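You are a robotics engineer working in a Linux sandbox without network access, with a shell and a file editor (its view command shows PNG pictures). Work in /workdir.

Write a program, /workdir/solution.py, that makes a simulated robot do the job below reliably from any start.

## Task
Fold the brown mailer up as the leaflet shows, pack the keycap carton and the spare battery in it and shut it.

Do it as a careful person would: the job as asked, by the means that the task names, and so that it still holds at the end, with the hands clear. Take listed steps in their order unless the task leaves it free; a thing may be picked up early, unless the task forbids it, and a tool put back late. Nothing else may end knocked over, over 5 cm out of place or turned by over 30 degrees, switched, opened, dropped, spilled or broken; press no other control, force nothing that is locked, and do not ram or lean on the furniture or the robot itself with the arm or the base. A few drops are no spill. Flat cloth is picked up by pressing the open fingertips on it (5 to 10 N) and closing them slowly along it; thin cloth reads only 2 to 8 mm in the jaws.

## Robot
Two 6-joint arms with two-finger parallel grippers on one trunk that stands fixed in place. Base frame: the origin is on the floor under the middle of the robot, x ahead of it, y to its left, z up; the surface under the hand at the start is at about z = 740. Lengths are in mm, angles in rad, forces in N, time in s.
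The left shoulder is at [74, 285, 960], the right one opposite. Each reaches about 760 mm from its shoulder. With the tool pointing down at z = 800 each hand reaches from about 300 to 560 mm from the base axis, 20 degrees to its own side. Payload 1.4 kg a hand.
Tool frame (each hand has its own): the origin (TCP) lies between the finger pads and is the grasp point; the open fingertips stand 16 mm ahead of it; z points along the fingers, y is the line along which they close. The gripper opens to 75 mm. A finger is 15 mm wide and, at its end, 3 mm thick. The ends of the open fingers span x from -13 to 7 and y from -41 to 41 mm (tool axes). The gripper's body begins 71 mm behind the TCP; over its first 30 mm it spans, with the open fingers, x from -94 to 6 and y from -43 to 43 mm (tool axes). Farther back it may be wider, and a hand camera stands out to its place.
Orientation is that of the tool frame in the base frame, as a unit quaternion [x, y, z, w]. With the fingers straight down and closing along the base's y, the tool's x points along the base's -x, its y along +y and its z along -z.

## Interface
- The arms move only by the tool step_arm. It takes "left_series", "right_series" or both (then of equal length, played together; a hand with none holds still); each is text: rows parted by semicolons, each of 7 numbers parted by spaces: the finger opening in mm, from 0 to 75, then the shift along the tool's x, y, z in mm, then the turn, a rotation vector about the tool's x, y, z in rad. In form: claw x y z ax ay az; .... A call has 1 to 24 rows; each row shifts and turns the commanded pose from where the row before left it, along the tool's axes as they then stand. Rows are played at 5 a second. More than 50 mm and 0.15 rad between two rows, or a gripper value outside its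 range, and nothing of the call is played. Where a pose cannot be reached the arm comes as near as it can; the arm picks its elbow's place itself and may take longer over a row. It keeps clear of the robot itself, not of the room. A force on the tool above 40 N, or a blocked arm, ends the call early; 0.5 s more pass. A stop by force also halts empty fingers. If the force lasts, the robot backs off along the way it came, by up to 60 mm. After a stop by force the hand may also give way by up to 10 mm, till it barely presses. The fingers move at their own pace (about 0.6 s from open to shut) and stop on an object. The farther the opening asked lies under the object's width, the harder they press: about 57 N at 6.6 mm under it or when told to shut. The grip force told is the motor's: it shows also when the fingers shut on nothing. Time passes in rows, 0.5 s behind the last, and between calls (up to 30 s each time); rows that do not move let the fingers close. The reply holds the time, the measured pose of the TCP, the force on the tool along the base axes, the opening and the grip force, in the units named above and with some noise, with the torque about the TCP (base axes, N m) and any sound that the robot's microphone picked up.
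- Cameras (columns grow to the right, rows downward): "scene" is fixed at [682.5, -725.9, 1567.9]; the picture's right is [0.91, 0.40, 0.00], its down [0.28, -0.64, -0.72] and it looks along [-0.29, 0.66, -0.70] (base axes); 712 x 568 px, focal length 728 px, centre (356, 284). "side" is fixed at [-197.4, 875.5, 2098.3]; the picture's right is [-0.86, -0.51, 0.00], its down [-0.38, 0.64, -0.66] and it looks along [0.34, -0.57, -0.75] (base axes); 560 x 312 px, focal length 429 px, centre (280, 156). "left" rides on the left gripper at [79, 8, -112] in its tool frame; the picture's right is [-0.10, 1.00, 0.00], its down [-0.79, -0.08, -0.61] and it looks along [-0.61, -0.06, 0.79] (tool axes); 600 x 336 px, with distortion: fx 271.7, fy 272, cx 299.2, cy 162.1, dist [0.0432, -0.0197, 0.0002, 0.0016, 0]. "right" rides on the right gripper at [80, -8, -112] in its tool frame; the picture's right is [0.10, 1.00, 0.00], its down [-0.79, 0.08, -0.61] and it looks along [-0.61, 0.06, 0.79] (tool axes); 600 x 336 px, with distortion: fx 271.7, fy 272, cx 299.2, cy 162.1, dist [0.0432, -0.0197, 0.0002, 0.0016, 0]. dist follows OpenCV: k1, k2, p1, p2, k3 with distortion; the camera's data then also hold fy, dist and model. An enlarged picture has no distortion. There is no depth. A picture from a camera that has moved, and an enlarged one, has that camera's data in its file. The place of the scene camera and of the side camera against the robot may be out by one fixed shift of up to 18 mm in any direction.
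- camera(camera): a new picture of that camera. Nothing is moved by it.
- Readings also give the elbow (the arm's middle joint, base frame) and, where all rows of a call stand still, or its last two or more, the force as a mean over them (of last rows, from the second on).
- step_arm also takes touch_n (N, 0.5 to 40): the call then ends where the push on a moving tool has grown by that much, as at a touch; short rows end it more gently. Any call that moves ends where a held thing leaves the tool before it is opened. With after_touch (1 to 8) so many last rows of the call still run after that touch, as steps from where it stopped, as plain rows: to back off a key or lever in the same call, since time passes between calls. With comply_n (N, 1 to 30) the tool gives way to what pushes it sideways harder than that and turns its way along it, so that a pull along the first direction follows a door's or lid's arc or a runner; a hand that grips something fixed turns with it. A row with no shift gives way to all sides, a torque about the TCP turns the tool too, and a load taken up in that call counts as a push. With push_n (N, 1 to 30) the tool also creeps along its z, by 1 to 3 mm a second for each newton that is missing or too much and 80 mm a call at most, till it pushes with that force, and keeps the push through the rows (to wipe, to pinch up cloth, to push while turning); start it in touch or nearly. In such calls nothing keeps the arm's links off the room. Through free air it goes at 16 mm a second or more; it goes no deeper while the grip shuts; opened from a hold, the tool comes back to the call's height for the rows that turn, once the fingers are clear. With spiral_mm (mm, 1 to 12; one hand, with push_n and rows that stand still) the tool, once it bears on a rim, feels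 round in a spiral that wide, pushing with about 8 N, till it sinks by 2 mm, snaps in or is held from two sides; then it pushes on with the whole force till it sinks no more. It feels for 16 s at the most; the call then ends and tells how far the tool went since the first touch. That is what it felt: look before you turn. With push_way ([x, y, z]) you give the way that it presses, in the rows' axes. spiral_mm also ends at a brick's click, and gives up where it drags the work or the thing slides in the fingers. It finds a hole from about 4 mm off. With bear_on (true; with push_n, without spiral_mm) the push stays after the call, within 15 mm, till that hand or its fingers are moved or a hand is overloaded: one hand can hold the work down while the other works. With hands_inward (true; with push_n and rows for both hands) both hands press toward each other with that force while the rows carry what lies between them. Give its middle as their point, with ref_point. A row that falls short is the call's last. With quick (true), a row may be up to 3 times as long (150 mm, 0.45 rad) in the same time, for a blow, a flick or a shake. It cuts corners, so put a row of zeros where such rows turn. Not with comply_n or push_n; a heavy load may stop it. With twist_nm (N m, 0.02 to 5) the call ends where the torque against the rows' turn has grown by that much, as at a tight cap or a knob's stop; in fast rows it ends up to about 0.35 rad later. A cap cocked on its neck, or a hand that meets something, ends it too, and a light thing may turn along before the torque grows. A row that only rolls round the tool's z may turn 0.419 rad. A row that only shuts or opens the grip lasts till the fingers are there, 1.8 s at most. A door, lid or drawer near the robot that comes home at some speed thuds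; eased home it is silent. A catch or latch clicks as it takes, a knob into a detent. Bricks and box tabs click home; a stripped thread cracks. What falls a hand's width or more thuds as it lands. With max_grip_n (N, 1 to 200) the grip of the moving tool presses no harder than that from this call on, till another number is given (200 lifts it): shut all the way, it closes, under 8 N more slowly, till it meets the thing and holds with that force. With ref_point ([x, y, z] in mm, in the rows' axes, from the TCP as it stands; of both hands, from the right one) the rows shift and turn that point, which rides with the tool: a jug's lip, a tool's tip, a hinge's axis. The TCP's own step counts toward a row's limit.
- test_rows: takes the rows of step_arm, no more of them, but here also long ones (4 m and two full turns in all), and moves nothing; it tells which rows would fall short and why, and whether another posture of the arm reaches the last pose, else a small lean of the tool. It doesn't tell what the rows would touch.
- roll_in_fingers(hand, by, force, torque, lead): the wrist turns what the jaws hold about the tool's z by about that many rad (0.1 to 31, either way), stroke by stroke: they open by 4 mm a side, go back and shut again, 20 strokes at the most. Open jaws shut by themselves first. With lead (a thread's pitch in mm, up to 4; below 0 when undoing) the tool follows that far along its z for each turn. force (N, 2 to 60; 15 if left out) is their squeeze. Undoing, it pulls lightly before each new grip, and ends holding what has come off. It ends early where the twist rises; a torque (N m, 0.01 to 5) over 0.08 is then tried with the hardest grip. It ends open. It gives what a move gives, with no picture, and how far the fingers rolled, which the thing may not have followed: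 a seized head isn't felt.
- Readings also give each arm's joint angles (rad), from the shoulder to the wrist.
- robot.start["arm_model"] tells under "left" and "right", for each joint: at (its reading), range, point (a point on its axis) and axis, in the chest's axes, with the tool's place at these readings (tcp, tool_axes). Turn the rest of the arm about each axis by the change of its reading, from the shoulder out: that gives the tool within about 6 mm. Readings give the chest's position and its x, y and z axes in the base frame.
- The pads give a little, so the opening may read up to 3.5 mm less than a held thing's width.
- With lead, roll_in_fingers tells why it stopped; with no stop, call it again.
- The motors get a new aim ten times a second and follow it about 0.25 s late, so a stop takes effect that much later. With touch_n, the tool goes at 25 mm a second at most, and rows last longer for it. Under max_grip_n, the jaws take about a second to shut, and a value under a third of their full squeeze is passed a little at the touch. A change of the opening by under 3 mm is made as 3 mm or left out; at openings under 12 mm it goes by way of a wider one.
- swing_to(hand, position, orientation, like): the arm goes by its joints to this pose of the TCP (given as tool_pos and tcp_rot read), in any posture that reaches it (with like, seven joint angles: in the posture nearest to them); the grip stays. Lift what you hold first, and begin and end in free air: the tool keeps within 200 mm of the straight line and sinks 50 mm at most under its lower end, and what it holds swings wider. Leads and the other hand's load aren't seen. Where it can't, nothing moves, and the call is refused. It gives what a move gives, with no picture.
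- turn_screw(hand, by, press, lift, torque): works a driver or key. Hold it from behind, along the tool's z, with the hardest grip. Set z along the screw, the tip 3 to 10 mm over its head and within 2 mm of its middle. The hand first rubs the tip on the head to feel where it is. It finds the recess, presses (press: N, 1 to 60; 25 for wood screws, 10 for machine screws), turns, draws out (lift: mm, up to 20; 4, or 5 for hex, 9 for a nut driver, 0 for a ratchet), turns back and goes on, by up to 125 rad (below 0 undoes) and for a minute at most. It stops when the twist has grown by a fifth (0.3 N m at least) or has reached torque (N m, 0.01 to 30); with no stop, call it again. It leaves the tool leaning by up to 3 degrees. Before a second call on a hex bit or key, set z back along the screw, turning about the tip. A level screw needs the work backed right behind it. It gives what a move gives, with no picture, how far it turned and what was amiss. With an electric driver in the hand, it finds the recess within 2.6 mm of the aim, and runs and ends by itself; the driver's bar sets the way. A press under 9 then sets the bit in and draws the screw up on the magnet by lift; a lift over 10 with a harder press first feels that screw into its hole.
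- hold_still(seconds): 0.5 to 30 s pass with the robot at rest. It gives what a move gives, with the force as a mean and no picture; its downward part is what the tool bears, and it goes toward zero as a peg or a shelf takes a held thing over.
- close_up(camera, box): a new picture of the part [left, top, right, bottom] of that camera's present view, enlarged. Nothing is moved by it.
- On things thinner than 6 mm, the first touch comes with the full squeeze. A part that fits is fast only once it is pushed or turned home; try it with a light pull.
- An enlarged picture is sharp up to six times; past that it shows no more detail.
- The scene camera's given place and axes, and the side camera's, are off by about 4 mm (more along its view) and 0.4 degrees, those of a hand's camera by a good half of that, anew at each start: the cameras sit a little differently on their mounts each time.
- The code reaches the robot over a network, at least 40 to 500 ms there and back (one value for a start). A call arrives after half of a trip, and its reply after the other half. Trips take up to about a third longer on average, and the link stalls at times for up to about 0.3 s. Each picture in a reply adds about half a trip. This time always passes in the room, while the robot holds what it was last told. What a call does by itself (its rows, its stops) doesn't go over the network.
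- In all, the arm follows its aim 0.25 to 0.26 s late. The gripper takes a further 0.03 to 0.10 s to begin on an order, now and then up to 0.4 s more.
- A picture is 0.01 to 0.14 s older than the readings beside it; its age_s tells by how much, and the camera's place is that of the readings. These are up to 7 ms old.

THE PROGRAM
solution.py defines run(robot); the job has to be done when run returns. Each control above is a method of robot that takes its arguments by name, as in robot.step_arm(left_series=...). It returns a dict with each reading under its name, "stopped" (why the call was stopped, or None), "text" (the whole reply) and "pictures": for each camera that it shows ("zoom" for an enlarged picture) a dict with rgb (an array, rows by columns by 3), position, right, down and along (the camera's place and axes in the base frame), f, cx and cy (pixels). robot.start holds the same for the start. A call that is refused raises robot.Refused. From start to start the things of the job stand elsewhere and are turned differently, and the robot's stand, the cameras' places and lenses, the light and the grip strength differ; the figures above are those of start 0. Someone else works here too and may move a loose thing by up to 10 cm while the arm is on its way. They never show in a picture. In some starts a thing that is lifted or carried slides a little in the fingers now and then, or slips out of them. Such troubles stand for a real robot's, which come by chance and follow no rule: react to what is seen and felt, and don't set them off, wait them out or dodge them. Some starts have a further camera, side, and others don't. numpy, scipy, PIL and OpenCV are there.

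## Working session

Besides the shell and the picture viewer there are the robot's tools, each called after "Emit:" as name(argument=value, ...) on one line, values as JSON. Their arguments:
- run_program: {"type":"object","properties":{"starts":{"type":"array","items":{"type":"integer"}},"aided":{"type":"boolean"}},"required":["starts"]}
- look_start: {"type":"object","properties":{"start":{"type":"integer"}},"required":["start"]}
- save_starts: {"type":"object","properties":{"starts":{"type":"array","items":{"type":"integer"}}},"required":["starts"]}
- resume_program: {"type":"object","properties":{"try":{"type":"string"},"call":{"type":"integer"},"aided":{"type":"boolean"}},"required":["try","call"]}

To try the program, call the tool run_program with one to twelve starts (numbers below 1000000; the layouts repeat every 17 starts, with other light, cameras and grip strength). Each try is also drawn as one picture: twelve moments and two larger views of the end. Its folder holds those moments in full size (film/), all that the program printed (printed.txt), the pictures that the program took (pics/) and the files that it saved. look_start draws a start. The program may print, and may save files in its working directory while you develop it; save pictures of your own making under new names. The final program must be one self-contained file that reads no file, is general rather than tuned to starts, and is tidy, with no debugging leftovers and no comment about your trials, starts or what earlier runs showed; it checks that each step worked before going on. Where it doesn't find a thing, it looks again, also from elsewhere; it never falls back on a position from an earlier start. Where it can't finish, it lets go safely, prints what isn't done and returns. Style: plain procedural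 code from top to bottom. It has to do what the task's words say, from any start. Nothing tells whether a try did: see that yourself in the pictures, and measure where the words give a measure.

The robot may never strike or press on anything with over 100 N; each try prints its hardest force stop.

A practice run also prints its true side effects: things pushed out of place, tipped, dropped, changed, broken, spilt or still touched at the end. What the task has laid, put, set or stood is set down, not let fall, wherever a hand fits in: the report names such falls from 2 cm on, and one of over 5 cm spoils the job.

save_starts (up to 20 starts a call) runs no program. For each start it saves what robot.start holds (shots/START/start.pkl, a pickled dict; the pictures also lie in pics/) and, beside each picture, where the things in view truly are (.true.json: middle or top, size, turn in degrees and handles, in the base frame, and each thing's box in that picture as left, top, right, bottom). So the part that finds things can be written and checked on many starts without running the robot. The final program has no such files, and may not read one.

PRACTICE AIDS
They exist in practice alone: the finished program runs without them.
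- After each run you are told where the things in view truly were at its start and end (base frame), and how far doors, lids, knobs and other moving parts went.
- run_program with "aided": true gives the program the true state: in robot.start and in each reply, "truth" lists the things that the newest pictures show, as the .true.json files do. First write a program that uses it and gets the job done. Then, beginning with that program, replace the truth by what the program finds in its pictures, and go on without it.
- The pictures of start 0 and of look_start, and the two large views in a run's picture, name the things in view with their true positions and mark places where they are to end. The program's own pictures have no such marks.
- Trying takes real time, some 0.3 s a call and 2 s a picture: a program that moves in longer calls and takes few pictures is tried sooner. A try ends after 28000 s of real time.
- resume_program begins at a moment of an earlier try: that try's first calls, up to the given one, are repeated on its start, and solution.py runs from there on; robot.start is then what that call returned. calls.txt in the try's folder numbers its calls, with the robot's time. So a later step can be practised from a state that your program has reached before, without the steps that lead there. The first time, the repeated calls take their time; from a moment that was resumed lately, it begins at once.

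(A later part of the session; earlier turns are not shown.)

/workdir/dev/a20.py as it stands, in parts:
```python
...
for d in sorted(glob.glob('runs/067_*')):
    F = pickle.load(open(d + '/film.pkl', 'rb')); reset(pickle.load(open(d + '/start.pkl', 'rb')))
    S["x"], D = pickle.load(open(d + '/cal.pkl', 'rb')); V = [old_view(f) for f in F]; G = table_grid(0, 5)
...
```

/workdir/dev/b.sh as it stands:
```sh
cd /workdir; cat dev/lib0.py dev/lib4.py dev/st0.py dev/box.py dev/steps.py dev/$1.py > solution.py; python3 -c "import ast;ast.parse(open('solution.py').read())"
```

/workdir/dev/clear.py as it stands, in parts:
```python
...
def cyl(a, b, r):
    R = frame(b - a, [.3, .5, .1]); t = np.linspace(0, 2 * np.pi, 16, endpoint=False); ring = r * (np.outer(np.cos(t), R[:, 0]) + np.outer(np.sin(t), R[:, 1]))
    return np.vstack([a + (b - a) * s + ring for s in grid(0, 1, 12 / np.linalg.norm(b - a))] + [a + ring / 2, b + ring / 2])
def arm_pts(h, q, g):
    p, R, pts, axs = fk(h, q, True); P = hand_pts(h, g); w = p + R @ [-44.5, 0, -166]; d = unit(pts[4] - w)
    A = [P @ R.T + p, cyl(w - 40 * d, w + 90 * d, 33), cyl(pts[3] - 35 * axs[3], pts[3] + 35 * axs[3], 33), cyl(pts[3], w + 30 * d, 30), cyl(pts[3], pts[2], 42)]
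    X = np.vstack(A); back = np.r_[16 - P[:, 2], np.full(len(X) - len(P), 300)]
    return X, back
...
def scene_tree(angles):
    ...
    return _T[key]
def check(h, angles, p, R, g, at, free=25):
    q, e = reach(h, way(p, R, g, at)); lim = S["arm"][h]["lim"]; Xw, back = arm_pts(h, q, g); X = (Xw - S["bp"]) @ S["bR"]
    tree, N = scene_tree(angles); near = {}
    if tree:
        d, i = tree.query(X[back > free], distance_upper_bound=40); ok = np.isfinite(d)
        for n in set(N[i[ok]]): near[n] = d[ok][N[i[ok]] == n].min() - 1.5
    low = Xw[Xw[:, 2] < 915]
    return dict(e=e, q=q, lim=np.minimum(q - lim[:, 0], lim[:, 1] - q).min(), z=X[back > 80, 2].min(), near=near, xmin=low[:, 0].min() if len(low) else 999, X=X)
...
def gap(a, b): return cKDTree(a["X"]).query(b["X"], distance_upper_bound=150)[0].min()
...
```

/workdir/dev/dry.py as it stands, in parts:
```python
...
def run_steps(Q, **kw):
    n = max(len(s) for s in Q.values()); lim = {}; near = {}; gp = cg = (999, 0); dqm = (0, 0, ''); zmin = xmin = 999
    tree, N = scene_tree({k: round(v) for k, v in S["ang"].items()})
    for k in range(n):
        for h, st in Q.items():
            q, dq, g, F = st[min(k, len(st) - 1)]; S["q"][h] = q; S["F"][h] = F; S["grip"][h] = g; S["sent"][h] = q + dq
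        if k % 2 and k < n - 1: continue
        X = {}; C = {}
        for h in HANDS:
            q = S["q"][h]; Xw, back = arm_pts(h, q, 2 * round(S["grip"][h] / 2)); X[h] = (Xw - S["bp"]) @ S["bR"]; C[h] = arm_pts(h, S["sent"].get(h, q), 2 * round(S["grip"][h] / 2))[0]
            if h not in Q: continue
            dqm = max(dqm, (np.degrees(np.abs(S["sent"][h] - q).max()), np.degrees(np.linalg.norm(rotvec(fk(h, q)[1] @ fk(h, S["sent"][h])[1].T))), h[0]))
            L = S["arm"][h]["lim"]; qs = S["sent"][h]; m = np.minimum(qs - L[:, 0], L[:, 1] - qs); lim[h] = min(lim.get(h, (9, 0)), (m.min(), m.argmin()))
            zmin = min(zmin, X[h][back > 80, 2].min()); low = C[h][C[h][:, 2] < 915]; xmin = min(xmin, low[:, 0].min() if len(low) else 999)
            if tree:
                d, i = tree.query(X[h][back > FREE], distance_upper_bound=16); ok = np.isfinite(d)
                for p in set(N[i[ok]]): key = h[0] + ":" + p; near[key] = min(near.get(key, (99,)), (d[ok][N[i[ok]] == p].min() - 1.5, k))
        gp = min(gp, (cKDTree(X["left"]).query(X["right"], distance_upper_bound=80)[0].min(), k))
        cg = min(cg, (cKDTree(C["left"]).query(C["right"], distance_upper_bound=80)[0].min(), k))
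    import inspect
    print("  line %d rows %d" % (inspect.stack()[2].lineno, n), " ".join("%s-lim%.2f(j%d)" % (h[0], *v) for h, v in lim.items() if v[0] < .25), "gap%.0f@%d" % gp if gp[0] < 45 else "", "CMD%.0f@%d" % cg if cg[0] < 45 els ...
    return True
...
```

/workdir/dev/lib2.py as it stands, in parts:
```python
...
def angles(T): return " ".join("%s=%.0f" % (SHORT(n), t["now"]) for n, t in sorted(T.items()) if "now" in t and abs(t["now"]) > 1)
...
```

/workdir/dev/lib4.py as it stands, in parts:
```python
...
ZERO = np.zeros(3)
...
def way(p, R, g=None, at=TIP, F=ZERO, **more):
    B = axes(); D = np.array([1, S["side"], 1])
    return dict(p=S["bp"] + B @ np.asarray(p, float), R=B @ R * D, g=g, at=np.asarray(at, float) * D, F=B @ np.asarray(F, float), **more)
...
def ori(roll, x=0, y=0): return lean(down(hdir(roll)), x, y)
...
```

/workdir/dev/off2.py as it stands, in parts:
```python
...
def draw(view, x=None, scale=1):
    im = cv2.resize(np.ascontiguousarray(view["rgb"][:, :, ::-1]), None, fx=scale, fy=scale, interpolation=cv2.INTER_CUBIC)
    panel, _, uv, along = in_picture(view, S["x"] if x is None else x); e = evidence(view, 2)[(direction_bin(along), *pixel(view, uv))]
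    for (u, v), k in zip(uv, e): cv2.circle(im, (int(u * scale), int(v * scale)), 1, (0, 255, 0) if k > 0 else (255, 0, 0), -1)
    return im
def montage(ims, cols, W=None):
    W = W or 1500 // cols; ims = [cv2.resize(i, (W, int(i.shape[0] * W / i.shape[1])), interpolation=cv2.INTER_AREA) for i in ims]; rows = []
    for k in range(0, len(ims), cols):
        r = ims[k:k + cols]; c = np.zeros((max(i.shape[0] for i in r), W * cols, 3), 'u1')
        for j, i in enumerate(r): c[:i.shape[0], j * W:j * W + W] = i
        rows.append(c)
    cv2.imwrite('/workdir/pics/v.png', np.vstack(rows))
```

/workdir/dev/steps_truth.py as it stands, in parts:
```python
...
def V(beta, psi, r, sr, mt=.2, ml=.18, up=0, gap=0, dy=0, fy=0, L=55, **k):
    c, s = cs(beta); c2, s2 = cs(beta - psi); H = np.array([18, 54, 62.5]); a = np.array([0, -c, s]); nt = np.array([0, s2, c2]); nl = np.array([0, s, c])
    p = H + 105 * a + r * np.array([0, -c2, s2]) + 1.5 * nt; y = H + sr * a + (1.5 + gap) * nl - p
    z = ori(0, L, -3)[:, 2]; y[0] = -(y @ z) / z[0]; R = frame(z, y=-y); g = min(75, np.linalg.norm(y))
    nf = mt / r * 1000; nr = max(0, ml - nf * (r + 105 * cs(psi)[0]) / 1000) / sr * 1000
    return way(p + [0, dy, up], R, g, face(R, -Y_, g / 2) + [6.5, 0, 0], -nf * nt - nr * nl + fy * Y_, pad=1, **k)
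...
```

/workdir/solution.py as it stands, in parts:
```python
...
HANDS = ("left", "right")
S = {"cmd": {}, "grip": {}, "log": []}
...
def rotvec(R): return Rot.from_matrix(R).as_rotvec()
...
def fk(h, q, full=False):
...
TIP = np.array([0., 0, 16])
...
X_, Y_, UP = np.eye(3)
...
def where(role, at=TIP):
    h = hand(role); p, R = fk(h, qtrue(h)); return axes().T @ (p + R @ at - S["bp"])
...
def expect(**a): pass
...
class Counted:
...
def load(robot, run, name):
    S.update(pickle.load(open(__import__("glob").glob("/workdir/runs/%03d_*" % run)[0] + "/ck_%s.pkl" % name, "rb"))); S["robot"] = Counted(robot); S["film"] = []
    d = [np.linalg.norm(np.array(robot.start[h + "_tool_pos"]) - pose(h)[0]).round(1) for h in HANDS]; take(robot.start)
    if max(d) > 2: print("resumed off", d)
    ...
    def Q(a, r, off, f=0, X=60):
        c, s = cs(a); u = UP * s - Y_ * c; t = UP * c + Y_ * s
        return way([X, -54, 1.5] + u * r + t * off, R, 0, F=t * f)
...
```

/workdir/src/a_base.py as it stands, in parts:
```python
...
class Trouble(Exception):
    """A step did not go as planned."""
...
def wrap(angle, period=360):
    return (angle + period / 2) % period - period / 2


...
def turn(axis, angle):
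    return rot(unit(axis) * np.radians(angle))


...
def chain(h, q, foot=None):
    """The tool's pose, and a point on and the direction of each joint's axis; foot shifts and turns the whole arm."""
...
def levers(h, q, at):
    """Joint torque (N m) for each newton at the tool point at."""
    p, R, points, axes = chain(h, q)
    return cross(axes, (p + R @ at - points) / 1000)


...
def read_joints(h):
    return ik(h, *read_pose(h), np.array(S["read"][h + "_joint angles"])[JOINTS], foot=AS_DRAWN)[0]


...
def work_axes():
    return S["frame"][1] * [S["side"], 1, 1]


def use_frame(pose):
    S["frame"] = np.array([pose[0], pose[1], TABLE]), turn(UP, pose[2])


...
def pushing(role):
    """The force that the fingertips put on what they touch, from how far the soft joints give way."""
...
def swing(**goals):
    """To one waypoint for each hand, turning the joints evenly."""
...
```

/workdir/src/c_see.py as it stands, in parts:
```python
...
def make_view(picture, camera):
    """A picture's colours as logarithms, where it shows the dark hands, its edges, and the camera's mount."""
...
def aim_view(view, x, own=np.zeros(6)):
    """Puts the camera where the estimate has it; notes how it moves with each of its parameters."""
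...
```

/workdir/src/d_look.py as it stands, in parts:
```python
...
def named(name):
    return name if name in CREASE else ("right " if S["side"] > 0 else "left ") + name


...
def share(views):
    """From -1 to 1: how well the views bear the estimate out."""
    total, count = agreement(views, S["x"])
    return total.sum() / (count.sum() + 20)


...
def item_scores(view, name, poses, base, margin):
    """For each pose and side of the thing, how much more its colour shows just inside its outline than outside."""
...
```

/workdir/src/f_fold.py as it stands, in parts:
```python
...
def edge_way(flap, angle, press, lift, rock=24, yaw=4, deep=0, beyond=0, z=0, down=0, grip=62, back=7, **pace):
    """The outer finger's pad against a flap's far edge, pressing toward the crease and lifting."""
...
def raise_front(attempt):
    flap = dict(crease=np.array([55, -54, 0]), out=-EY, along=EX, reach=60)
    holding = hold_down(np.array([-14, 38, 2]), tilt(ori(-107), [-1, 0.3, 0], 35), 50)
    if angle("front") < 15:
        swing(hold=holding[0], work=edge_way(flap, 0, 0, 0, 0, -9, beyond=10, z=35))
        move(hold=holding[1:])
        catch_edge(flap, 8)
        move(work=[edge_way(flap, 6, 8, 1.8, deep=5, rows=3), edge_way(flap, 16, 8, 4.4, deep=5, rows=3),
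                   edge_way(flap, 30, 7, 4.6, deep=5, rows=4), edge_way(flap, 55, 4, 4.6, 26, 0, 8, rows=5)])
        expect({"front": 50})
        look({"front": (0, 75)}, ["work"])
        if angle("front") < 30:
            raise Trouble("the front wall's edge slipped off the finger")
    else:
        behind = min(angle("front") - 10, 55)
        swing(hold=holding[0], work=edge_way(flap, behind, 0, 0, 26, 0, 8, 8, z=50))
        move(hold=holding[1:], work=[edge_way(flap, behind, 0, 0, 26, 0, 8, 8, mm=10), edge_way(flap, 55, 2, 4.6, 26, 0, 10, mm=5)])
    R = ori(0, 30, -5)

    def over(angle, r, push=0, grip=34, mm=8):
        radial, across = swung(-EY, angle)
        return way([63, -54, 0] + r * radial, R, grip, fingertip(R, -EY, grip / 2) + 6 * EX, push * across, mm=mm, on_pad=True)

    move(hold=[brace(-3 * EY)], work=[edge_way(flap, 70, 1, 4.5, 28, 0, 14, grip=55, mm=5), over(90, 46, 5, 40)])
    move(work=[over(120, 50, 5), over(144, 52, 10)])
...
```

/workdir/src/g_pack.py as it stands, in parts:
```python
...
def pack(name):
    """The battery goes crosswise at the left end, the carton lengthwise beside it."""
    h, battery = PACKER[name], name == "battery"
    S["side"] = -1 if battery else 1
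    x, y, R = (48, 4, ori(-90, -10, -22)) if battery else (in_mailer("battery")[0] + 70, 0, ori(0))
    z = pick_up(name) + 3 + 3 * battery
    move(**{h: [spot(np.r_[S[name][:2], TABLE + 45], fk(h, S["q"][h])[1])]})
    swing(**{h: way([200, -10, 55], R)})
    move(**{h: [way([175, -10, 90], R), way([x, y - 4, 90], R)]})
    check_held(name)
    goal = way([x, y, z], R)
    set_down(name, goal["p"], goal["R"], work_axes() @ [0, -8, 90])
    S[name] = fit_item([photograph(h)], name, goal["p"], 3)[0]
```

```bash
cd /workdir && cat > dev/z_debug.py <<'E'


# ================================================================ practice only
import pickle, time, glob, sys, traceback
np.set_printoptions(precision=1, suppress=True, linewidth=220)
D = dict(calls=0, truth={}, looks=[], skip=None, off=None)
TN = {"front wall": "front", "back wall": "back", "lid": "lid", "tuck flap": "tuck"}
for _w in ("left ", "right "): TN.update({_w + a: _w + b for a, b in (("front ear", "front ear"), ("back ear", "back ear"), ("lid wing", "wing"), ("outer wall", "outer"), ("wall top", "top"), ("inner wall", "inner"))})
SH = lambda n: n.replace("left ", "L").replace("right ", "R").replace("front ear", "fe").replace("back ear", "be")
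def print(*a):
    with open("log.txt", "a") as f: f.write(" ".join(str(x) for x in a) + "\n")
_call = call
def call(control, **k):
    r = _call(control, **k); D["calls"] += 1
    if control in ("step_arm", "hold_still"):
        for l in r.get("text", "").split("\n"):
            if not l.startswith(("played all", "t:", "left_", "right_", "chest", "left joints", "right joints", "truth", "taken")): print("   #%d" % D["calls"], l[:200])
    if r.get("pictures"):
        for t in r.get("truth", []): D["truth"][t["name"]] = dict(t, n=D["calls"])
        D["pic"] = next(iter(r["pictures"].values()))
    return r
def true_state(since):
    T = {n: t for n, t in D["truth"].items() if t["n"] > since}; b = T.get("brown mailer")
    return None if not b else np.array([*b["centre"][:2], b["yaw"]]), {TN[n[13:]]: t["now"] for n, t in T.items() if "now" in t}, b["tilt"] if b else 0
_photograph = photograph
def photograph(camera):
    v = _photograph(camera); D["shot"].append({k: v[k] for k in ("camera", "rgb", "f", "centre", "lens", "p", "R", "doubt", "q") if k in v}); return v
D["shot"] = []
def where_from(): return "%s:%d" % (sys._getframe(2).f_code.co_name, sys._getframe(2).f_lineno)
def keep(rec):
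    D["looks"].append(1); rec.update(shots=D["shot"], t=S["read"]["t"], call=D["calls"], side=S["side"], truth={n: t for n, t in D["truth"].items()}, off=D["off"])
    with open("looks.pkl", "ab") as f: pickle.dump(rec, f)
_look = look
def look(ranges={}, cameras=("left", "right", "scene")):
    if D["skip"]: return
    n0, x0, t0 = D["calls"], S["x"].copy(), time.process_time(); D["shot"] = []
    views = _look(ranges, cameras); pose, A, tl = true_state(n0); x = S["x"]; s = ""
    keep(dict(kind="look", tag=where_from(), x0=x0, x=x.copy(), doubt=S["doubt"], ranges={named(n): r for n, r in ranges.items()}, pose=pose, angles=A))
    if pose is not None:
        e = x[BOX:BOX + 3] - pose - D["off"]; e[2] = wrap(e[2]); s = "box %s moved %s err %s%s" % (x[BOX:BOX + 3].round().astype(int), (x - x0)[BOX:BOX + 3].round().astype(int), e, " TILT %.0f" % tl if tl > .6 else "")
        if FIX and np.linalg.norm(e * [1, 1, 2]) > 8:
            x[BOX:BOX + 3] -= e; s += " FIXBOX"
            if len(views) > 1: use_frame(x[BOX:BOX + 3])
    sh = share(views)
    for n, a in A.items():
        e = x[CREASE[n]] - a
        if abs(e) > 3 or abs(a - D.setdefault("last", {}).get(n, 0)) > 2 or n in map(named, ranges): s += " %s=%.0f%s" % (SH(n), a, "(%+.0f)" % e if abs(e) > 1.5 else ""); D["last"][n] = a
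        if FIX and abs(e) > 8: x[CREASE[n]] = a; s += "!"
    print(" look%d #%d t%.0f %s sh%.2f %.1fs" % (len(D["looks"]) - 1, D["calls"], S["read"]["t"], where_from(), sh, time.process_time() - t0), s)
    return views
def peek(tag, cameras=("work",), at=TIP):
    """a picture and the true state, with no effect on the estimate"""
    n0 = D["calls"]; D["shot"] = []
    for c in cameras: photograph(c)
    pose, A, tl = true_state(n0); keep(dict(kind="peek", tag=tag, x0=S["x"].copy(), x=S["x"].copy(), doubt=S["doubt"], ranges={}, pose=pose, angles=A)); s = ""
    if pose is not None:
        e = pose + D["off"] - np.r_[S["frame"][0][:2], np.degrees(np.arctan2(S["frame"][1][1, 0], S["frame"][1][0, 0]))]; s = "box %s %+.0f%s" % ((work_axes()[:2, :2].T @ e[:2]).round().astype(int), wrap(e[2]), " TILT %.0f" % tl if tl > .6 else "")
    for n, a in A.items():
        if abs(a - D.setdefault("last", {}).get(n, 0)) > 1.5: s += " %s=%.0f" % (SH(n), a); D["last"][n] = a
    I = lambda v: " ".join("%.0f" % x for x in v)
    print("  peek%d #%d %s" % (len(D["looks"]) - 1, D["calls"], tag), s, "| H %s (%s) W %s (%s) g%.0f" % (I(where("hold")), I(pushing("hold")), I(where("work", at)), " ".join("%.1f" % x for x in pushing("work")), gap("work")))
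_move = move
def move(mm=30, options={}, **ways):
    _move(mm, options, **ways); f = sys._getframe(1)
    while f.f_code.co_name in ("braced",): f = f.f_back
    if f.f_code.co_name in PEEK: peek("%s:%d" % (f.f_code.co_name, f.f_lineno), PEEK[f.f_code.co_name], ways["work"][-1]["at"] if "work" in ways else TIP)
_fit_item = fit_item
def fit_item(views, name, place, base=0):
    r = _fit_item(views, name, place, base); t = D["truth"].get({"battery": "spare battery", "carton": "keycap carton"}[name])
    if sys._getframe(1).f_code.co_name != "find_item":
        keep(dict(kind="item", tag=name, x=S["x"].copy(), x0=S["x"].copy(), place=place, base=base, result=r, pose=None, angles={})); D["shot"] = []
        if t: print("  item%d #%d %s" % (len(D["looks"]) - 1, D["calls"], where_from()), name, r[0], "clar %.2f" % r[1], "err", np.r_[r[0][:2] - t["centre"][:2] - D["off"][:2], wrap(r[0][2] - t["yaw"] - D["off"][2], 180)], "z %.0f tilt %.0f" % (t["centre"][2] - TABLE, t.get("tilt", 0)), "stale" if t["n"] < D["calls"] - 2 else "")
    return r
_rest = rest
def rest():
    if not D["skip"]: _rest()
def staged(f):
    def g(*a, **k):
        key = (f.__name__ + " " + " ".join(x for x in a[:1] if isinstance(x, str)) + (" %d" % len(a[1]) if f.__name__ == "slide_mailer" else "") + (" " + "LR"[S["side"] > 0] if f.__name__ == "achieve" else "")).strip()
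        if D["skip"] and D["skip"] != key: return
        if D["skip"]: D["skip"] = None; S.update(D.pop("state")); S["read"].update(S["robot"].start)
        if any(s in key for s in UNTIL): raise Trouble("stopping before " + key)
        print("== %s #%d t%.0f" % (key, D["calls"], S["read"]["t"]))
        pickle.dump((key, {k: v for k, v in S.items() if k != "robot"}, {k: D[k] for k in ("calls", "off", "truth")}), open("ck_%d.pkl" % D["calls"], "wb"))
        r = f(*a, **k)
        if f.__name__ == "survey":
            pose = true_state(-1)[0]; D["off"] = S["x"][BOX:BOX + 3] - pose; D["off"][2] = wrap(D["off"][2]); print(" box", S["x"][BOX:BOX + 3], "off", D["off"], "joints", S["x"][6:12], S["x"][24:30], "items", S["battery"], S["carton"])
        return r
    return g
survey, put_aside, slide_mailer, achieve, pack = map(staged, (survey, put_aside, slide_mailer, achieve, pack))
_begin = begin
def begin(robot):
    if "arm_model" in robot.start and robot.start["t"] < .1: return _begin(robot)
    best = []
    for path in glob.glob("/workdir/runs/%03d_*/ck_*.pkl" % RESUME):
        key, state, d = pickle.load(open(path, "rb"))
        best.append((abs(state["read"]["t"] - robot.start["t"]) + sum(np.linalg.norm(np.array(robot.start[h + "_tool_pos"]) - state["read"][h + "_tool_pos"]) for h in HANDS), -d["calls"], key, state, d))
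    miss, _, key, state, d = min(best, key=lambda b: b[:2]); S.update(state, robot=robot); D.update(d, skip=key, state=dict(state)); print("resumed", key, d["calls"], "miss %.1f" % miss)
_run = run
def run(robot):
    t0 = time.time()
    try: _run(robot)
    except Exception: print(traceback.format_exc())
    peek("end", ("left", "right", "scene")); print("done t%.0f calls %d real %.0f" % (S["read"]["t"], D["calls"], time.time() - t0))
E
cat > dev/mk.sh <<'E'
# usage: mk.sh "FIX=1; PEEK={}; UNTIL=[]; RESUME=0"   (no argument: the plain program)
cd /workdir; cat src/*.py > solution.py
if [ -n "$1" ]; then cat dev/z_debug.py >> solution.py; echo "FIX=1; PEEK={}; UNTIL=[]; RESUME=0; $1" >> solution.py; fi
python3 -c "import ast;ast.parse(open('solution.py').read())"; wc -l solution.py
E
cat > dev/dry2.py <<'E'
"""dry run of the sources: reach, joint limits and clearances"""
import sys, glob, pickle
src = "".join(open(f).read() for f in sorted(glob.glob('/workdir/src/*.py'))); exec(compile(src, 'solution.py', 'exec'))
_c = open('/workdir/dev/clear.py').read(); _c = _c[:_c.index('def check(')].replace("fk(h, q, True)", "chain(h, q)").replace("[.3, .5, .1]", "np.array([.3, .5, .1])"); exec(_c)
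np.set_printoptions(precision=1, suppress=True, linewidth=200)
FREE = 20; ALL = False
def setup(d='/workdir/runs/067_start0'):
    st = pickle.load(open(d + '/start.pkl', 'rb')); begin(type("R", (), dict(start=st)))
def play(Q, **kw):
    n = max(len(s) for s in Q.values()); lim = {}; near = {}; gp = cg = (999, 0); dqm = (0, 0, ''); zmin = xmin = 999
    tree, N = scene_tree({k: round(S["x"][i]) for k, i in CREASE.items()}); bp, bR = np.r_[S["x"][BOX:BOX + 2], TABLE], turn(UP, S["x"][BOX + 2])
    for k in range(n):
        for h, st in Q.items():
            q, dq, g, F = st[min(k, len(st) - 1)]; S["q"][h] = q; S["push"][h] = F; S["grip"][h] = g; S["sent"][h] = q + dq
        if k % 2 and k < n - 1: continue
        X = {}; C = {}
        for h in HANDS:
            q = S["q"][h]; Xw, back = arm_pts(h, q, 2 * round(S["grip"][h] / 2)); X[h] = (Xw - bp) @ bR; C[h] = arm_pts(h, S["sent"][h], 2 * round(S["grip"][h] / 2))[0]
            if h not in Q: continue
            dqm = max(dqm, (np.degrees(np.abs(S["sent"][h] - q).max()), np.degrees(np.linalg.norm(rotvec(fk(h, q)[1] @ fk(h, S["sent"][h])[1].T))), h[0]))
            L = S["arm"][h]["limits"]; qs = S["sent"][h]; m = np.minimum(qs - L[:, 0], L[:, 1] - qs); lim[h] = min(lim.get(h, (9, 0)), (m.min(), m.argmin()))
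            zmin = min(zmin, X[h][back > 80, 2].min()); low = C[h][C[h][:, 2] < 915]; xmin = min(xmin, low[:, 0].min() if len(low) else 999)
            if tree:
                d, i = tree.query(X[h][back > FREE], distance_upper_bound=16); ok = np.isfinite(d)
                for p in set(N[i[ok]]): key = h[0] + ":" + p.replace(" ", ""); near[key] = min(near.get(key, (99,)), (d[ok][N[i[ok]] == p].min() - 1.5, k))
        gp = min(gp, (cKDTree(X["left"]).query(X["right"], distance_upper_bound=80)[0].min(), k)); cg = min(cg, (cKDTree(C["left"]).query(C["right"], distance_upper_bound=80)[0].min(), k))
    f = sys._getframe(2)
    t = " ".join(filter(None, [" ".join("%s-lim%.2f(j%d)" % (h[0], *v) for h, v in lim.items() if v[0] < .1), "gap%.0f@%d" % gp if gp[0] < 25 else "", "CMD%.0f@%d" % cg if cg[0] < 25 else "", "dq%.1f/%.1f%s" % dqm if dqm[0] > 11 else "", "z%.0f" % zmin if zmin < 20 else "", "x%.0f" % xmin if xmin < 180 else "", " ".join("%s %.0f@%d" % (k, *v) for k, v in sorted(near.items(), key=lambda t: t[1]) if v[0] < 6)]))
    if t or ALL: print("  %s:%d rows %d" % (f.f_code.co_name, f.f_lineno, n), t)
    D["rows"] += n + 3
D = dict(rows=0)
def look(ranges={}, cameras=(1, 2, 3)):
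    if len(cameras) > 1: use_frame(S["x"][BOX:BOX + 3])
def wait(s): pass
def true_joints(h): return S["q"].get(h, read_joints(h))
def at(pose, **angles):
    S["x"][BOX:BOX + 3] = pose; use_frame(pose); expect({k.replace("_", " "): v for k, v in angles.items()})
def go(f, *a):
    print(f.__name__, S["side"])
    try: f(*a)
    except Trouble as t: print("  TROUBLE", t, [(x.name, x.lineno) for x in __import__("traceback").extract_tb(t.__traceback__)][1:3])
    rest()
E
cat > dev/t4.py <<'E'
exec(open('/workdir/dev/dry2.py').read())
A, B = eval(sys.argv[1]) if len(sys.argv) > 1 else ([338, -60, -95], [378, 0, -90])
setup(); at(A); rest(); go(raise_front, 0); go(raise_back, 0); at(B); rest()
for S["side"] in (1, -1): go(fold_ears, 0)
expect({"front": 70, "back": 70})
for S["side"] in (1, -1): go(build_side, 0)
S["support"] = S["room"] = np.full((180, 300), 500.)
gap0 = gap; gap = lambda h: ITEMS[S["carrying"]][1] if S["carrying"] else 2
photograph = lambda c: None
def fit_item(v, n, p, b=0): return np.array(p, float), 1
S["battery"], S["carton"] = np.array([370, 330, 0.]), np.array([370, -330, 0.])
for n in ITEMS: go(pack, n)
for S["side"] in (1, -1): go(fold_wing, 0)
go(shut_lid, 0); print(D)
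E
bash dev/mk.sh; time python3 dev/t4.py
```

```text
1437 solution.py
raise_front 1
  raise_front:940 rows 10 gap5@2 CMD5@2 x176
  catch_edge:927 rows 4 x176
raise_back 1
  raise_back:991 rows 13 l:front -1@8
  raise_back:994 rows 9 l:front -1@0
  raise_back:996 rows 10 l:front -1@0
  raise_back:1005 rows 13 r:rightwing -0@12
  raise_back:1007 rows 38 r:rightwing 1@0
  raise_back:1011 rows 11 l:front -1@4
fold_ears 1
  fold_ears:1035 rows 15 gap25@14 r:rightbackear -1@4
  fold_ears:1035 rows 15 r:rightfrontear -1@4
fold_ears -1
  fold_ears:1035 rows 15 gap25@14 l:leftbackear -1@4
  fold_ears:1035 rows 15 l:leftfrontear -1@4
build_side 1
  straighten_walls:1056 rows 19 r:rightwing 4@2
  straighten_walls:1060 rows 14 r:front 1@2
  catch_edge:929 rows 7 r:rightwing 4@4
  catch_edge:932 rows 8 r:rightwing 4@0
  roll_side_wall:1097 rows 9 r:rightinner 2@8
  roll_side_wall:1098 rows 12 r:rightinner -1@2
  roll_side_wall:1099 rows 8 gap21@7
  roll_side_wall:1100 rows 8 gap20@0 r:rightfrontear 2@7 r:rightbackear 2@7
  lock_side_wall:1110 rows 12 gap23@2 r:rightfrontear -1@4 r:rightbackear -1@4
  lock_side_wall:1111 rows 4 r:rightfrontear -1@2 r:rightbackear -1@2
  lock_side_wall:1112 rows 14 r:rightbackear -1@4 r:rightfrontear -0@0
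  lock_side_wall:1113 rows 11 r:rightbackear -1@0 r:rightfrontear 0@0
build_side -1
  build_side:1118 rows 13 r:righttop 5@8 r:rightinner 6@8
  lift_side_flap:1067 rows 14 l:leftwing 5@13
  catch_edge:927 rows 5 l:leftwing 5@0
  catch_edge:929 rows 7 r:righttop 5@0 r:rightinner 6@0
  catch_edge:932 rows 8 l:leftwing 3@2
  lift_side_flap:1075 rows 6 r:righttop 5@0 r:rightinner 6@0
  roll_side_wall:1097 rows 9 l:leftinner 2@8
  roll_side_wall:1098 rows 12 l:leftinner -1@2
  roll_side_wall:1099 rows 8 gap21@7
  roll_side_wall:1100 rows 8 gap20@0 l:leftfrontear 2@7 l:leftbackear 2@7
  lock_side_wall:1110 rows 12 gap22@2 l:leftfrontear -1@4 l:leftbackear -0@4
  lock_side_wall:1111 rows 4 l:leftfrontear -1@0 l:leftbackear -1@0
  lock_side_wall:1112 rows 14 l:leftbackear -1@6 l:leftfrontear -0@0
  lock_side_wall:1113 rows 11 l:leftbackear -1@0 l:leftfrontear 0@0 r:righttop 5@0 r:rightinner 6@0
  build_side:1124 rows 8 r:righttop 5@0 r:rightinner 6@0
pack -1
  pack:1232 rows 7 gap2@6 CMD2@6
  set_down:1193 rows 8 gap2@2 CMD2@2
  set_down:1196 rows 10 gap2@6 CMD2@6 l:lefttop 4@4 l:leftinner 5@4
  rest:886 rows 13 gap9@0 CMD9@0
pack -1
  pack:1232 rows 8 gap1@7 CMD1@7
  set_down:1193 rows 8 gap1@2 CMD1@2
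  set_down:1196 rows 10 gap1@8 CMD1@8
  rest:886 rows 4 gap4@0 CMD4@0
fold_wing 1
  braced:1259 rows 14 r:rightwing -0@2
  braced:1259 rows 15 r:rightwing -1@10 r:tuck -1@12 r:lid -1@12
  braced:1259 rows 7 r:rightwing -1@2 r:lid 1@0 r:tuck 2@0
  fold_wing:1270 rows 5 r:rightwing -0@0
fold_wing -1
  braced:1259 rows 14 l:leftwing -0@2
  braced:1259 rows 15 l:leftwing -1@10 l:tuck -1@12 l:lid -1@12
  braced:1259 rows 7 l:leftwing -1@2 l:lid 1@0 l:tuck 2@0
  fold_wing:1270 rows 5 l:leftwing -0@0
shut_lid -1
  fold_tuck:1306 rows 8 l:tuck -0@2
  fold_tuck:1309 rows 16 l:tuck 3@0
  fold_tuck:1311 rows 10 r:tuck -1@8
  fold_tuck:1312 rows 5 r:tuck 3@0
  fold_tuck:1314 rows 2 r:tuck -1@0 r:lid -1@1 r:rightwing 3@1
  shut_lid:1321 rows 3 r:lid -1@0 r:tuck -1@0 r:rightwing -1@0
  shut_lid:1321 rows 3 r:rightwing -1@2 r:tuck -0@2
  shut_lid:1321 rows 4 r:rightwing -1@0 r:tuck -1@0
  shut_lid:1322 rows 8 r:rightwing -1@4
  shut_lid:1329 rows 9 r:rightwing 2@0
{'rows': 1754}
real	0m5.365s
user	0m5.406s
sys	0m0.088s
```

```bash
cd /workdir && python3 - <<'E'
s=open('src/f_fold.py').read()
s=s.replace('''        swing(hold=holding[0], work=edge_way(flap, 0, 0, 0, 0, -9, beyond=10, z=35))
        move(hold=holding[1:])
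''','''        swing(work=edge_way(flap, 0, 0, 0, 0, -9, beyond=10, z=35))
        move(hold=holding)
''')
s=s.replace('''        swing(hold=holding[0], work=edge_way(flap, behind, 0, 0, 26, 0, 8, 8, z=50))
        move(hold=holding[1:], work=[''','''        swing(work=edge_way(flap, behind, 0, 0, 26, 0, 8, 8, z=50))
        move(hold=holding)
        move(work=[''')
open('src/f_fold.py','w').write(s)
s=open('src/g_pack.py').read()
s=s.replace('''    swing(**{h: way([200, -10, 55], R)})
''','''    swing(work=way([200, -10, 55], R), hold=way([-210, -20, 145], ori(195, -20, -5)))
''').replace('''    move(**{h: [way([175, -10, 90], R), way([x, y - 4, 90], R)]})''','''    move(work=[way([175, -10, 90], R), way([x, y - 4, 90], R)])''').replace('''    S[name] = fit_item([photograph(h)], name, goal["p"], 3)[0]
''','''    S[name] = fit_item([photograph(h)], name, goal["p"], 3)[0]
    move(work=[way([150, -20, 130], R)])
''')
open('src/g_pack.py','w').write(s)
E
python3 dev/t4.py | grep -E "gap|TROUBLE|CMD|lim| x1"; bash dev/mk.sh 'PEEK={k:("work",) for k in ("catch_edge","raise_front","raise_back","fold_ears","straighten_walls","lift_side_flap","roll_side_wall","lock_side_wall","fold_wing")}; PEEK.update(fold_tuck=("left",), shut_lid=("left",))'
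```

```text
  raise_front:940 rows 4 gap2@2 CMD2@2 x176
  raise_front:941 rows 19 gap4@0 CMD4@0
  catch_edge:927 rows 4 x176
  fold_ears:1036 rows 15 gap25@14 r:rightbackear -1@4
  fold_ears:1036 rows 15 gap25@14 l:leftbackear -1@4
  roll_side_wall:1100 rows 8 gap21@7
  roll_side_wall:1101 rows 8 gap20@0 r:rightfrontear 2@7 r:rightbackear 2@7
  lock_side_wall:1111 rows 12 gap23@2 r:rightfrontear -1@4 r:rightbackear -1@4
  roll_side_wall:1100 rows 8 gap21@7
  roll_side_wall:1101 rows 8 gap20@0 l:leftfrontear 2@7 l:leftbackear 2@7
  lock_side_wall:1111 rows 12 gap22@2 l:leftfrontear -1@4 l:leftbackear -0@4
1544 solution.py
```

Emit:
run_program(starts=[0,5], aided=true)

```text
start 0: the program ran to its end; ended at 58 s after 46 calls; force stops 0; side effects: none; picture: runs/068_start0/film.png
truly, at the start (base frame, mm): brown mailer middle [357.0, -96.0, 741.0], turned -88.0 degrees; keycap carton middle [335.0, -398.0, 748.0], turned -5.0 degrees; brown mailer inside top [361.0, -96.0, 743.0], turned -88.0 degrees; spare battery middle [322.0, 237.0, 749.0], turned -27.0 degrees; brown mailer left front ear middle [271.0, 10.0, 741.0], turned to -0.0 degrees (shut 90.0, open 0.0); brown mailer left outer wall middle [354.0, 23.0, 741.0], turned to -0.0 degrees (shut 90.0, open 0.0); brown mailer left wall top middle [353.0, 56.0, 741.0], turned to 0.0 degrees (shut 90.0, open 0.0); brown mailer left inner wall middle [352.0, 90.0, 741.0], turned to 0.0 degrees (shut 90.0, open 0.0); brown mailer front wall middle [273.0, -99.0, 741.0], turned to 0.0 degrees (shut 90.0, open 0.0); brown mailer left back ear middle [437.0, 15.0, 741.0], turned to 0.0 degrees (shut 90.0, open 0.0); brown mailer back wall middle [442.0, -94.0, 741.0], turned to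 -0.0 degrees (shut 90.0, open 0.0); brown mailer right front ear middle [277.0, -207.0, 741.0], turned to -0.0 degrees (shut 90.0, open 0.0); brown mailer left lid wing middle [522.0, 8.0, 741.0], turned to 0.0 degrees (shut 90.0, open 0.0); brown mailer right outer wall middle [360.0, -215.0, 741.0], turned to -0.0 degrees (shut 90.0, open 0.0); brown mailer lid middle [524.0, -92.0, 741.0], turned to -0.0 degrees (shut 90.0, open 0.0); brown mailer right back ear middle [443.0, -203.0, 741.0], turned to 0.0 degrees (shut 90.0, open 0.0)
truly, at the end (base frame, mm): brown mailer middle [357.0, -96.0, 741.0], turned -88.0 degrees; keycap carton middle [335.0, -398.0, 748.0], turned -5.0 degrees; brown mailer inside top [361.0, -96.0, 743.0], turned -88.0 degrees; spare battery middle [355.0, 329.0, 749.0], turned 1.0 degrees; brown mailer front wall middle [273.0, -99.0, 741.0], turned to 0.0 degrees (shut 90.0, open 0.0); brown mailer right outer wall middle [360.0, -215.0, 741.0], turned to -0.0 degrees (shut 90.0, open 0.0); brown mailer back wall middle [442.0, -94.0, 741.0], turned to -0.0 degrees (shut 90.0, open 0.0); brown mailer right front ear middle [277.0, -207.0, 741.0], turned to -0.0 degrees (shut 90.0, open 0.0); brown mailer right back ear middle [443.0, -203.0, 741.0], turned to 0.0 degrees (shut 90.0, open 0.0); brown mailer right wall top middle [361.0, -249.0, 741.0], turned to 0.0 degrees (shut 90.0, open 0.0); brown mailer left outer wall middle [354.0, 23.0, 741.0], turned to -0.0 degrees (shut 90.0, open 0.0); brown mailer left front ear middle [271.0, 10.0, 741.0], turned to -0.0 degrees (shut 90.0, open 0.0); brown mailer left back ear middle [437.0, 15.0, 741.0], turned to 0.0 degrees (shut 90.0, open 0.0); brown mailer right inner wall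 middle [362.0, -282.0, 741.0], turned to 0.0 degrees (shut 90.0, open 0.0); brown mailer left wall top middle [353.0, 56.0, 741.0], turned to 0.0 degrees (shut 90.0, open 0.0); brown mailer lid middle [524.0, -92.0, 741.0], turned to -0.0 degrees (shut 90.0, open 0.0)
truly, parts that move: brown mailer left front ear turns from 90 (shut) to 0 (open) degrees: -0 at the start, -0 to -0 on the way, -0 at the end; brown mailer left outer wall turns from 90 (shut) to 0 (open) degrees: -0 at the start, -0 to -0 on the way, -0 at the end; brown mailer left wall top turns from 90 (shut) to 0 (open) degrees: 0 at the start, 0 to 0 on the way, 0 at the end; brown mailer left inner wall turns from 90 (shut) to 0 (open) degrees: 0 at the start, 0 to 0 on the way, 0 at the end; brown mailer front wall turns from 90 (shut) to 0 (open) degrees: 0 at the start, 0 to 0 on the way, 0 at the end; brown mailer left back ear turns from 90 (shut) to 0 (open) degrees: 0 at the start, 0 to 0 on the way, 0 at the end; brown mailer back wall turns from 90 (shut) to 0 (open) degrees: -0 at the start, -0 to -0 on the way, -0 at the end; brown mailer right front ear turns from 90 (shut) to 0 (open) degrees: -0 at the start, -0 to -0 on the way, -0 at the end

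start 5: the program ran to its end; ended at 63 s after 38 calls; force stops 0; side effects: none; picture: runs/068_start5/film.png
truly, at the start (base frame, mm): brown mailer middle [495.0, 5.0, 741.0], turned 118.0 degrees; keycap carton middle [457.0, -424.0, 748.0], turned -98.0 degrees; brown mailer inside top [491.0, 3.0, 743.0], turned 118.0 degrees; spare battery middle [529.0, 231.0, 749.0], turned -106.0 degrees; brown mailer tuck flap middle [277.0, -111.0, 741.0], turned to -0.0 degrees (shut 90.0, open 0.0); brown mailer lid middle [347.0, -74.0, 741.0], turned to -0.0 degrees (shut 90.0, open 0.0); brown mailer left lid wing middle [394.0, -162.0, 741.0], turned to 0.0 degrees (shut 90.0, open 0.0); brown mailer right lid wing middle [300.0, 14.0, 741.0], turned to 0.0 degrees (shut 90.0, open 0.0); brown mailer back wall middle [420.0, -35.0, 741.0], turned to -0.0 degrees (shut 90.0, open 0.0); brown mailer left back ear middle [473.0, -130.0, 741.0], turned to 0.0 degrees (shut 90.0, open 0.0); brown mailer right back ear middle [370.0, 62.0, 741.0], turned to 0.0 degrees (shut 90.0, open 0.0); brown mailer left outer wall middle [551.0, -100.0, 741.0], turned to -0.0 degrees (shut 90.0, open 0.0); brown mailer right inner wall middle [407.0, 169.0, 741.0], turned to 0.0 degrees (shut 90.0, open 0.0); brown mailer left wall top middle [567.0, -129.0, 741.0], turned to 0.0 degrees (shut 90.0, open 0.0); pass stamp middle [0.0, 690.0, 889.0], turned 0.0 degrees; brown mailer left inner wall middle [583.0, -159.0, 741.0], turned to 0.0 degrees (shut 90.0, open 0.0)
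truly, at the end (base frame, mm): brown mailer middle [495.0, 5.0, 741.0], turned 118.0 degrees; keycap carton middle [457.0, -424.0, 748.0], turned -98.0 degrees; brown mailer inside top [491.0, 3.0, 743.0], turned 118.0 degrees; spare battery middle [529.0, 231.0, 749.0], turned -106.0 degrees; brown mailer right front ear middle [517.0, 140.0, 741.0], turned to -0.0 degrees (shut 90.0, open 0.0); brown mailer right inner wall middle [407.0, 169.0, 741.0], turned to 0.0 degrees (shut 90.0, open 0.0); brown mailer lid middle [347.0, -74.0, 741.0], turned to -0.0 degrees (shut 90.0, open 0.0); brown mailer right wall top middle [423.0, 140.0, 741.0], turned to 0.0 degrees (shut 90.0, open 0.0); brown mailer left lid wing middle [394.0, -162.0, 741.0], turned to 0.0 degrees (shut 90.0, open 0.0); brown mailer right outer wall middle [439.0, 110.0, 741.0], turned to -0.0 degrees (shut 90.0, open 0.0); brown mailer tuck flap middle [277.0, -111.0, 741.0], turned to -0.0 degrees (shut 90.0, open 0.0); brown mailer back wall middle [420.0, -35.0, 741.0], turned to -0.0 degrees (shut 90.0, open 0.0); brown mailer left back ear middle [473.0, -130.0, 741.0], turned to 0.0 degrees (shut 90.0, open 0.0); brown mailer front wall middle [569.0, 45.0, 741.0], turned to 0.0 degrees (shut 90.0, open 0.0); brown mailer right lid wing middle [300.0, 14.0, 741.0], turned to 0.0 degrees (shut 90.0, open 0.0); brown mailer right back ear middle [370.0, 62.0, 741.0], turned to 0.0 degrees (shut 90.0, open 0.0)
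truly, parts that move: brown mailer tuck flap turns from 90 (shut) to 0 (open) degrees: -0 at the start, -0 to -0 on the way, -0 at the end; brown mailer lid turns from 90 (shut) to 0 (open) degrees: -0 at the start, -0 to -0 on the way, -0 at the end; brown mailer left lid wing turns from 90 (shut) to 0 (open) degrees: 0 at the start, 0 to 0 on the way, 0 at the end; brown mailer right lid wing turns from 90 (shut) to 0 (open) degrees: 0 at the start, 0 to 0 on the way, 0 at the end; brown mailer back wall turns from 90 (shut) to 0 (open) degrees: -0 at the start, -0 to -0 on the way, -0 at the end; brown mailer left back ear turns from 90 (shut) to 0 (open) degrees: 0 at the start, 0 to 0 on the way, 0 at the end; brown mailer right back ear turns from 90 (shut) to 0 (open) degrees: 0 at the start, 0 to 0 on the way, 0 at the end; brown mailer left outer wall turns from 90 (shut) to 0 (open) degrees: -0 at the start, -0 to -0 on the way, -0 at the end
```

```bash
cd /workdir && cat runs/068_start0/log.txt runs/068_start5/log.txt; cat runs/068_start0/calls.txt | tail -5 | cut -c1-200
```

```text
== survey #0 t0
 box [359.  -96.2 -88.6] off [ 2.  -0.2 -0.6] joints [ 0.7 -0.2 -0.  -2.2  1.6  1.2] [-0.2 -0.1 -0.  -1.4 -0.6  1.5] items [325.7 236.3 154. ] [ 335.7 -396.7  175. ]
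== put_aside battery #27 t36
  item0 #29 locate:1163 battery [325.7 237.  152. ] clar 0.47 err [ 1.7  0.2 -0.4] z 9 tilt 0 
  item1 #37 locate:1163 battery [359.4 328.   -1. ] clar 0.43 err [ 2.4 -0.8 -1.4] z 9 tilt 0 
  item2 #39 locate:1163 battery [359.  328.3   1. ] clar 0.45 err [ 2.  -0.5  0.6] z 9 tilt 0 
  item3 #41 locate:1163 battery [359.  328.3   1. ] clar 0.45 err [ 2.  -0.5  0.6] z 9 tilt 0 
  item4 #43 locate:1163 battery [359.  328.3   1. ] clar 0.45 err [ 2.  -0.5  0.6] z 9 tilt 0 
Not finished: the battery does not show clearly
  peek5 #46 end box [ 96 -11] +1 | H -328 -11 83 (-0 0 1) W 115 -20 145 (0.1 0.6 -0.8) g0
done t57 calls 46 real 73
== survey #0 t0
 box [481.    5.8 118.2] off [-14.    0.8   0.2] joints [ 0.9 -0.2  0.   2.1  1.6 -4.1] [ 0.2 -0.   0.1  1.7 -0.1 -2.6] items [515.7 231.7  72. ] [ 443.7 -423.4   82. ]
== put_aside battery #27 t46
  item0 #29 locate:1163 battery [517.  228.4  74. ] clar 0.42 err [ 2.  -3.4 -0.2] z 9 tilt 0 
  item1 #31 locate:1163 battery [517.3 228.3  74. ] clar 0.42 err [ 2.3 -3.5 -0.2] z 9 tilt 0 
  item2 #33 locate:1163 battery [516.7 228.3  74. ] clar 0.42 err [ 1.7 -3.5 -0.2] z 9 tilt 0 
  item3 #35 locate:1163 battery [517.4 228.4  74. ] clar 0.42 err [ 2.4 -3.4 -0.2] z 9 tilt 0 
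Not finished: the battery does not show clearly
  peek4 #38 end box [ -6 111] -152 | H -228 148 83 (-0 1 0) W 114 -20 145 (0.1 0.8 -1.0) g0
done t60 calls 38 real 71
42 57.0 s step_arm
43 57.1 s camera
44 57.4 s camera
45 57.6 s camera
46 57.7 s close_up
```

```bash
cd /workdir && cat > dev/off3.py <<'E'
"""offline: the sources with the looks recorded in a run"""
exec(open('/workdir/dev/off2.py').read())
def run_dir(run, start): return glob.glob('/workdir/runs/%03d_start%d' % (run, start))[0]
def records(d):
    out = []
    with open(d + '/looks.pkl', 'rb') as f:
        while True:
            try: out.append(pickle.load(f))
            except EOFError: break
    ck = pickle.load(open(sorted(glob.glob(d + '/ck_*.pkl'))[0], 'rb')); S.update(ck[1]); return out
def rebuild(shot):
    pic = dict(rgb=shot["rgb"], f=1, cx=0, cy=0, position=ZERO, right=EX, down=EY, along=UP); v = make_view(pic, "scene"); v.update(shot); return aim_view(v, S["x"])
def restore(rec, key="x0"):
    S["x"] = rec[key].copy(); S["side"] = rec["side"]; S["doubt"] = rec.get("doubt", S.get("doubt")); return [rebuild(s) for s in rec["shots"]]
E
cat > dev/v.py <<'E'
"""v.py run start index... : the pictures of those records, with the estimate drawn in if an index ends with +"""
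exec(open('/workdir/dev/off3.py').read())
ims = []; R = None; a = sys.argv[1:]; run = int(a.pop(0))
for t in a:
    if t.endswith(":"): R = records(run_dir(run, int(t[:-1]))); continue
    t, _, pick = t.partition("/"); rec = R[int(t.rstrip("+"))]; V = restore(rec, "x")
    if pick: V = [V[int(c)] for c in pick]
    for v in V[-3:]:
        im = draw(v) if t.endswith("+") else np.ascontiguousarray(v["rgb"][:, :, ::-1]); cv2.putText(im, "%s %s" % (t, rec["tag"]), (5, 20), 0, .6, (0, 255, 255), 2); ims.append(im)
n = len(ims); montage(ims, 1 if n == 1 else 2 if n <= 4 else 3, 700 if n <= 2 else 600 if n <= 4 else 480)
E
python3 dev/v.py 68 0: 0/0 1/0 5: 0/0 4/2; python3 - <<'E'
exec(open('/workdir/dev/off3.py').read())
for st in (0,5):
    R=records(run_dir(68,st)); rec=R[1]; V=restore(rec)[-1:]; v=V[0]
    print(item_scores(v,"battery",rec["result"][0][None],0,2.5), np.median(v["colour"][...,1][(v["tint"]>.3)&~v["dark"]]), v["colour"][...,1].max())
E
```

```text
[[0.9 0.9 0.  0.9]] 0.9161067 3.5871677
[[0.8 0.9 0.  0.9]] 0.96607304 3.746169
```

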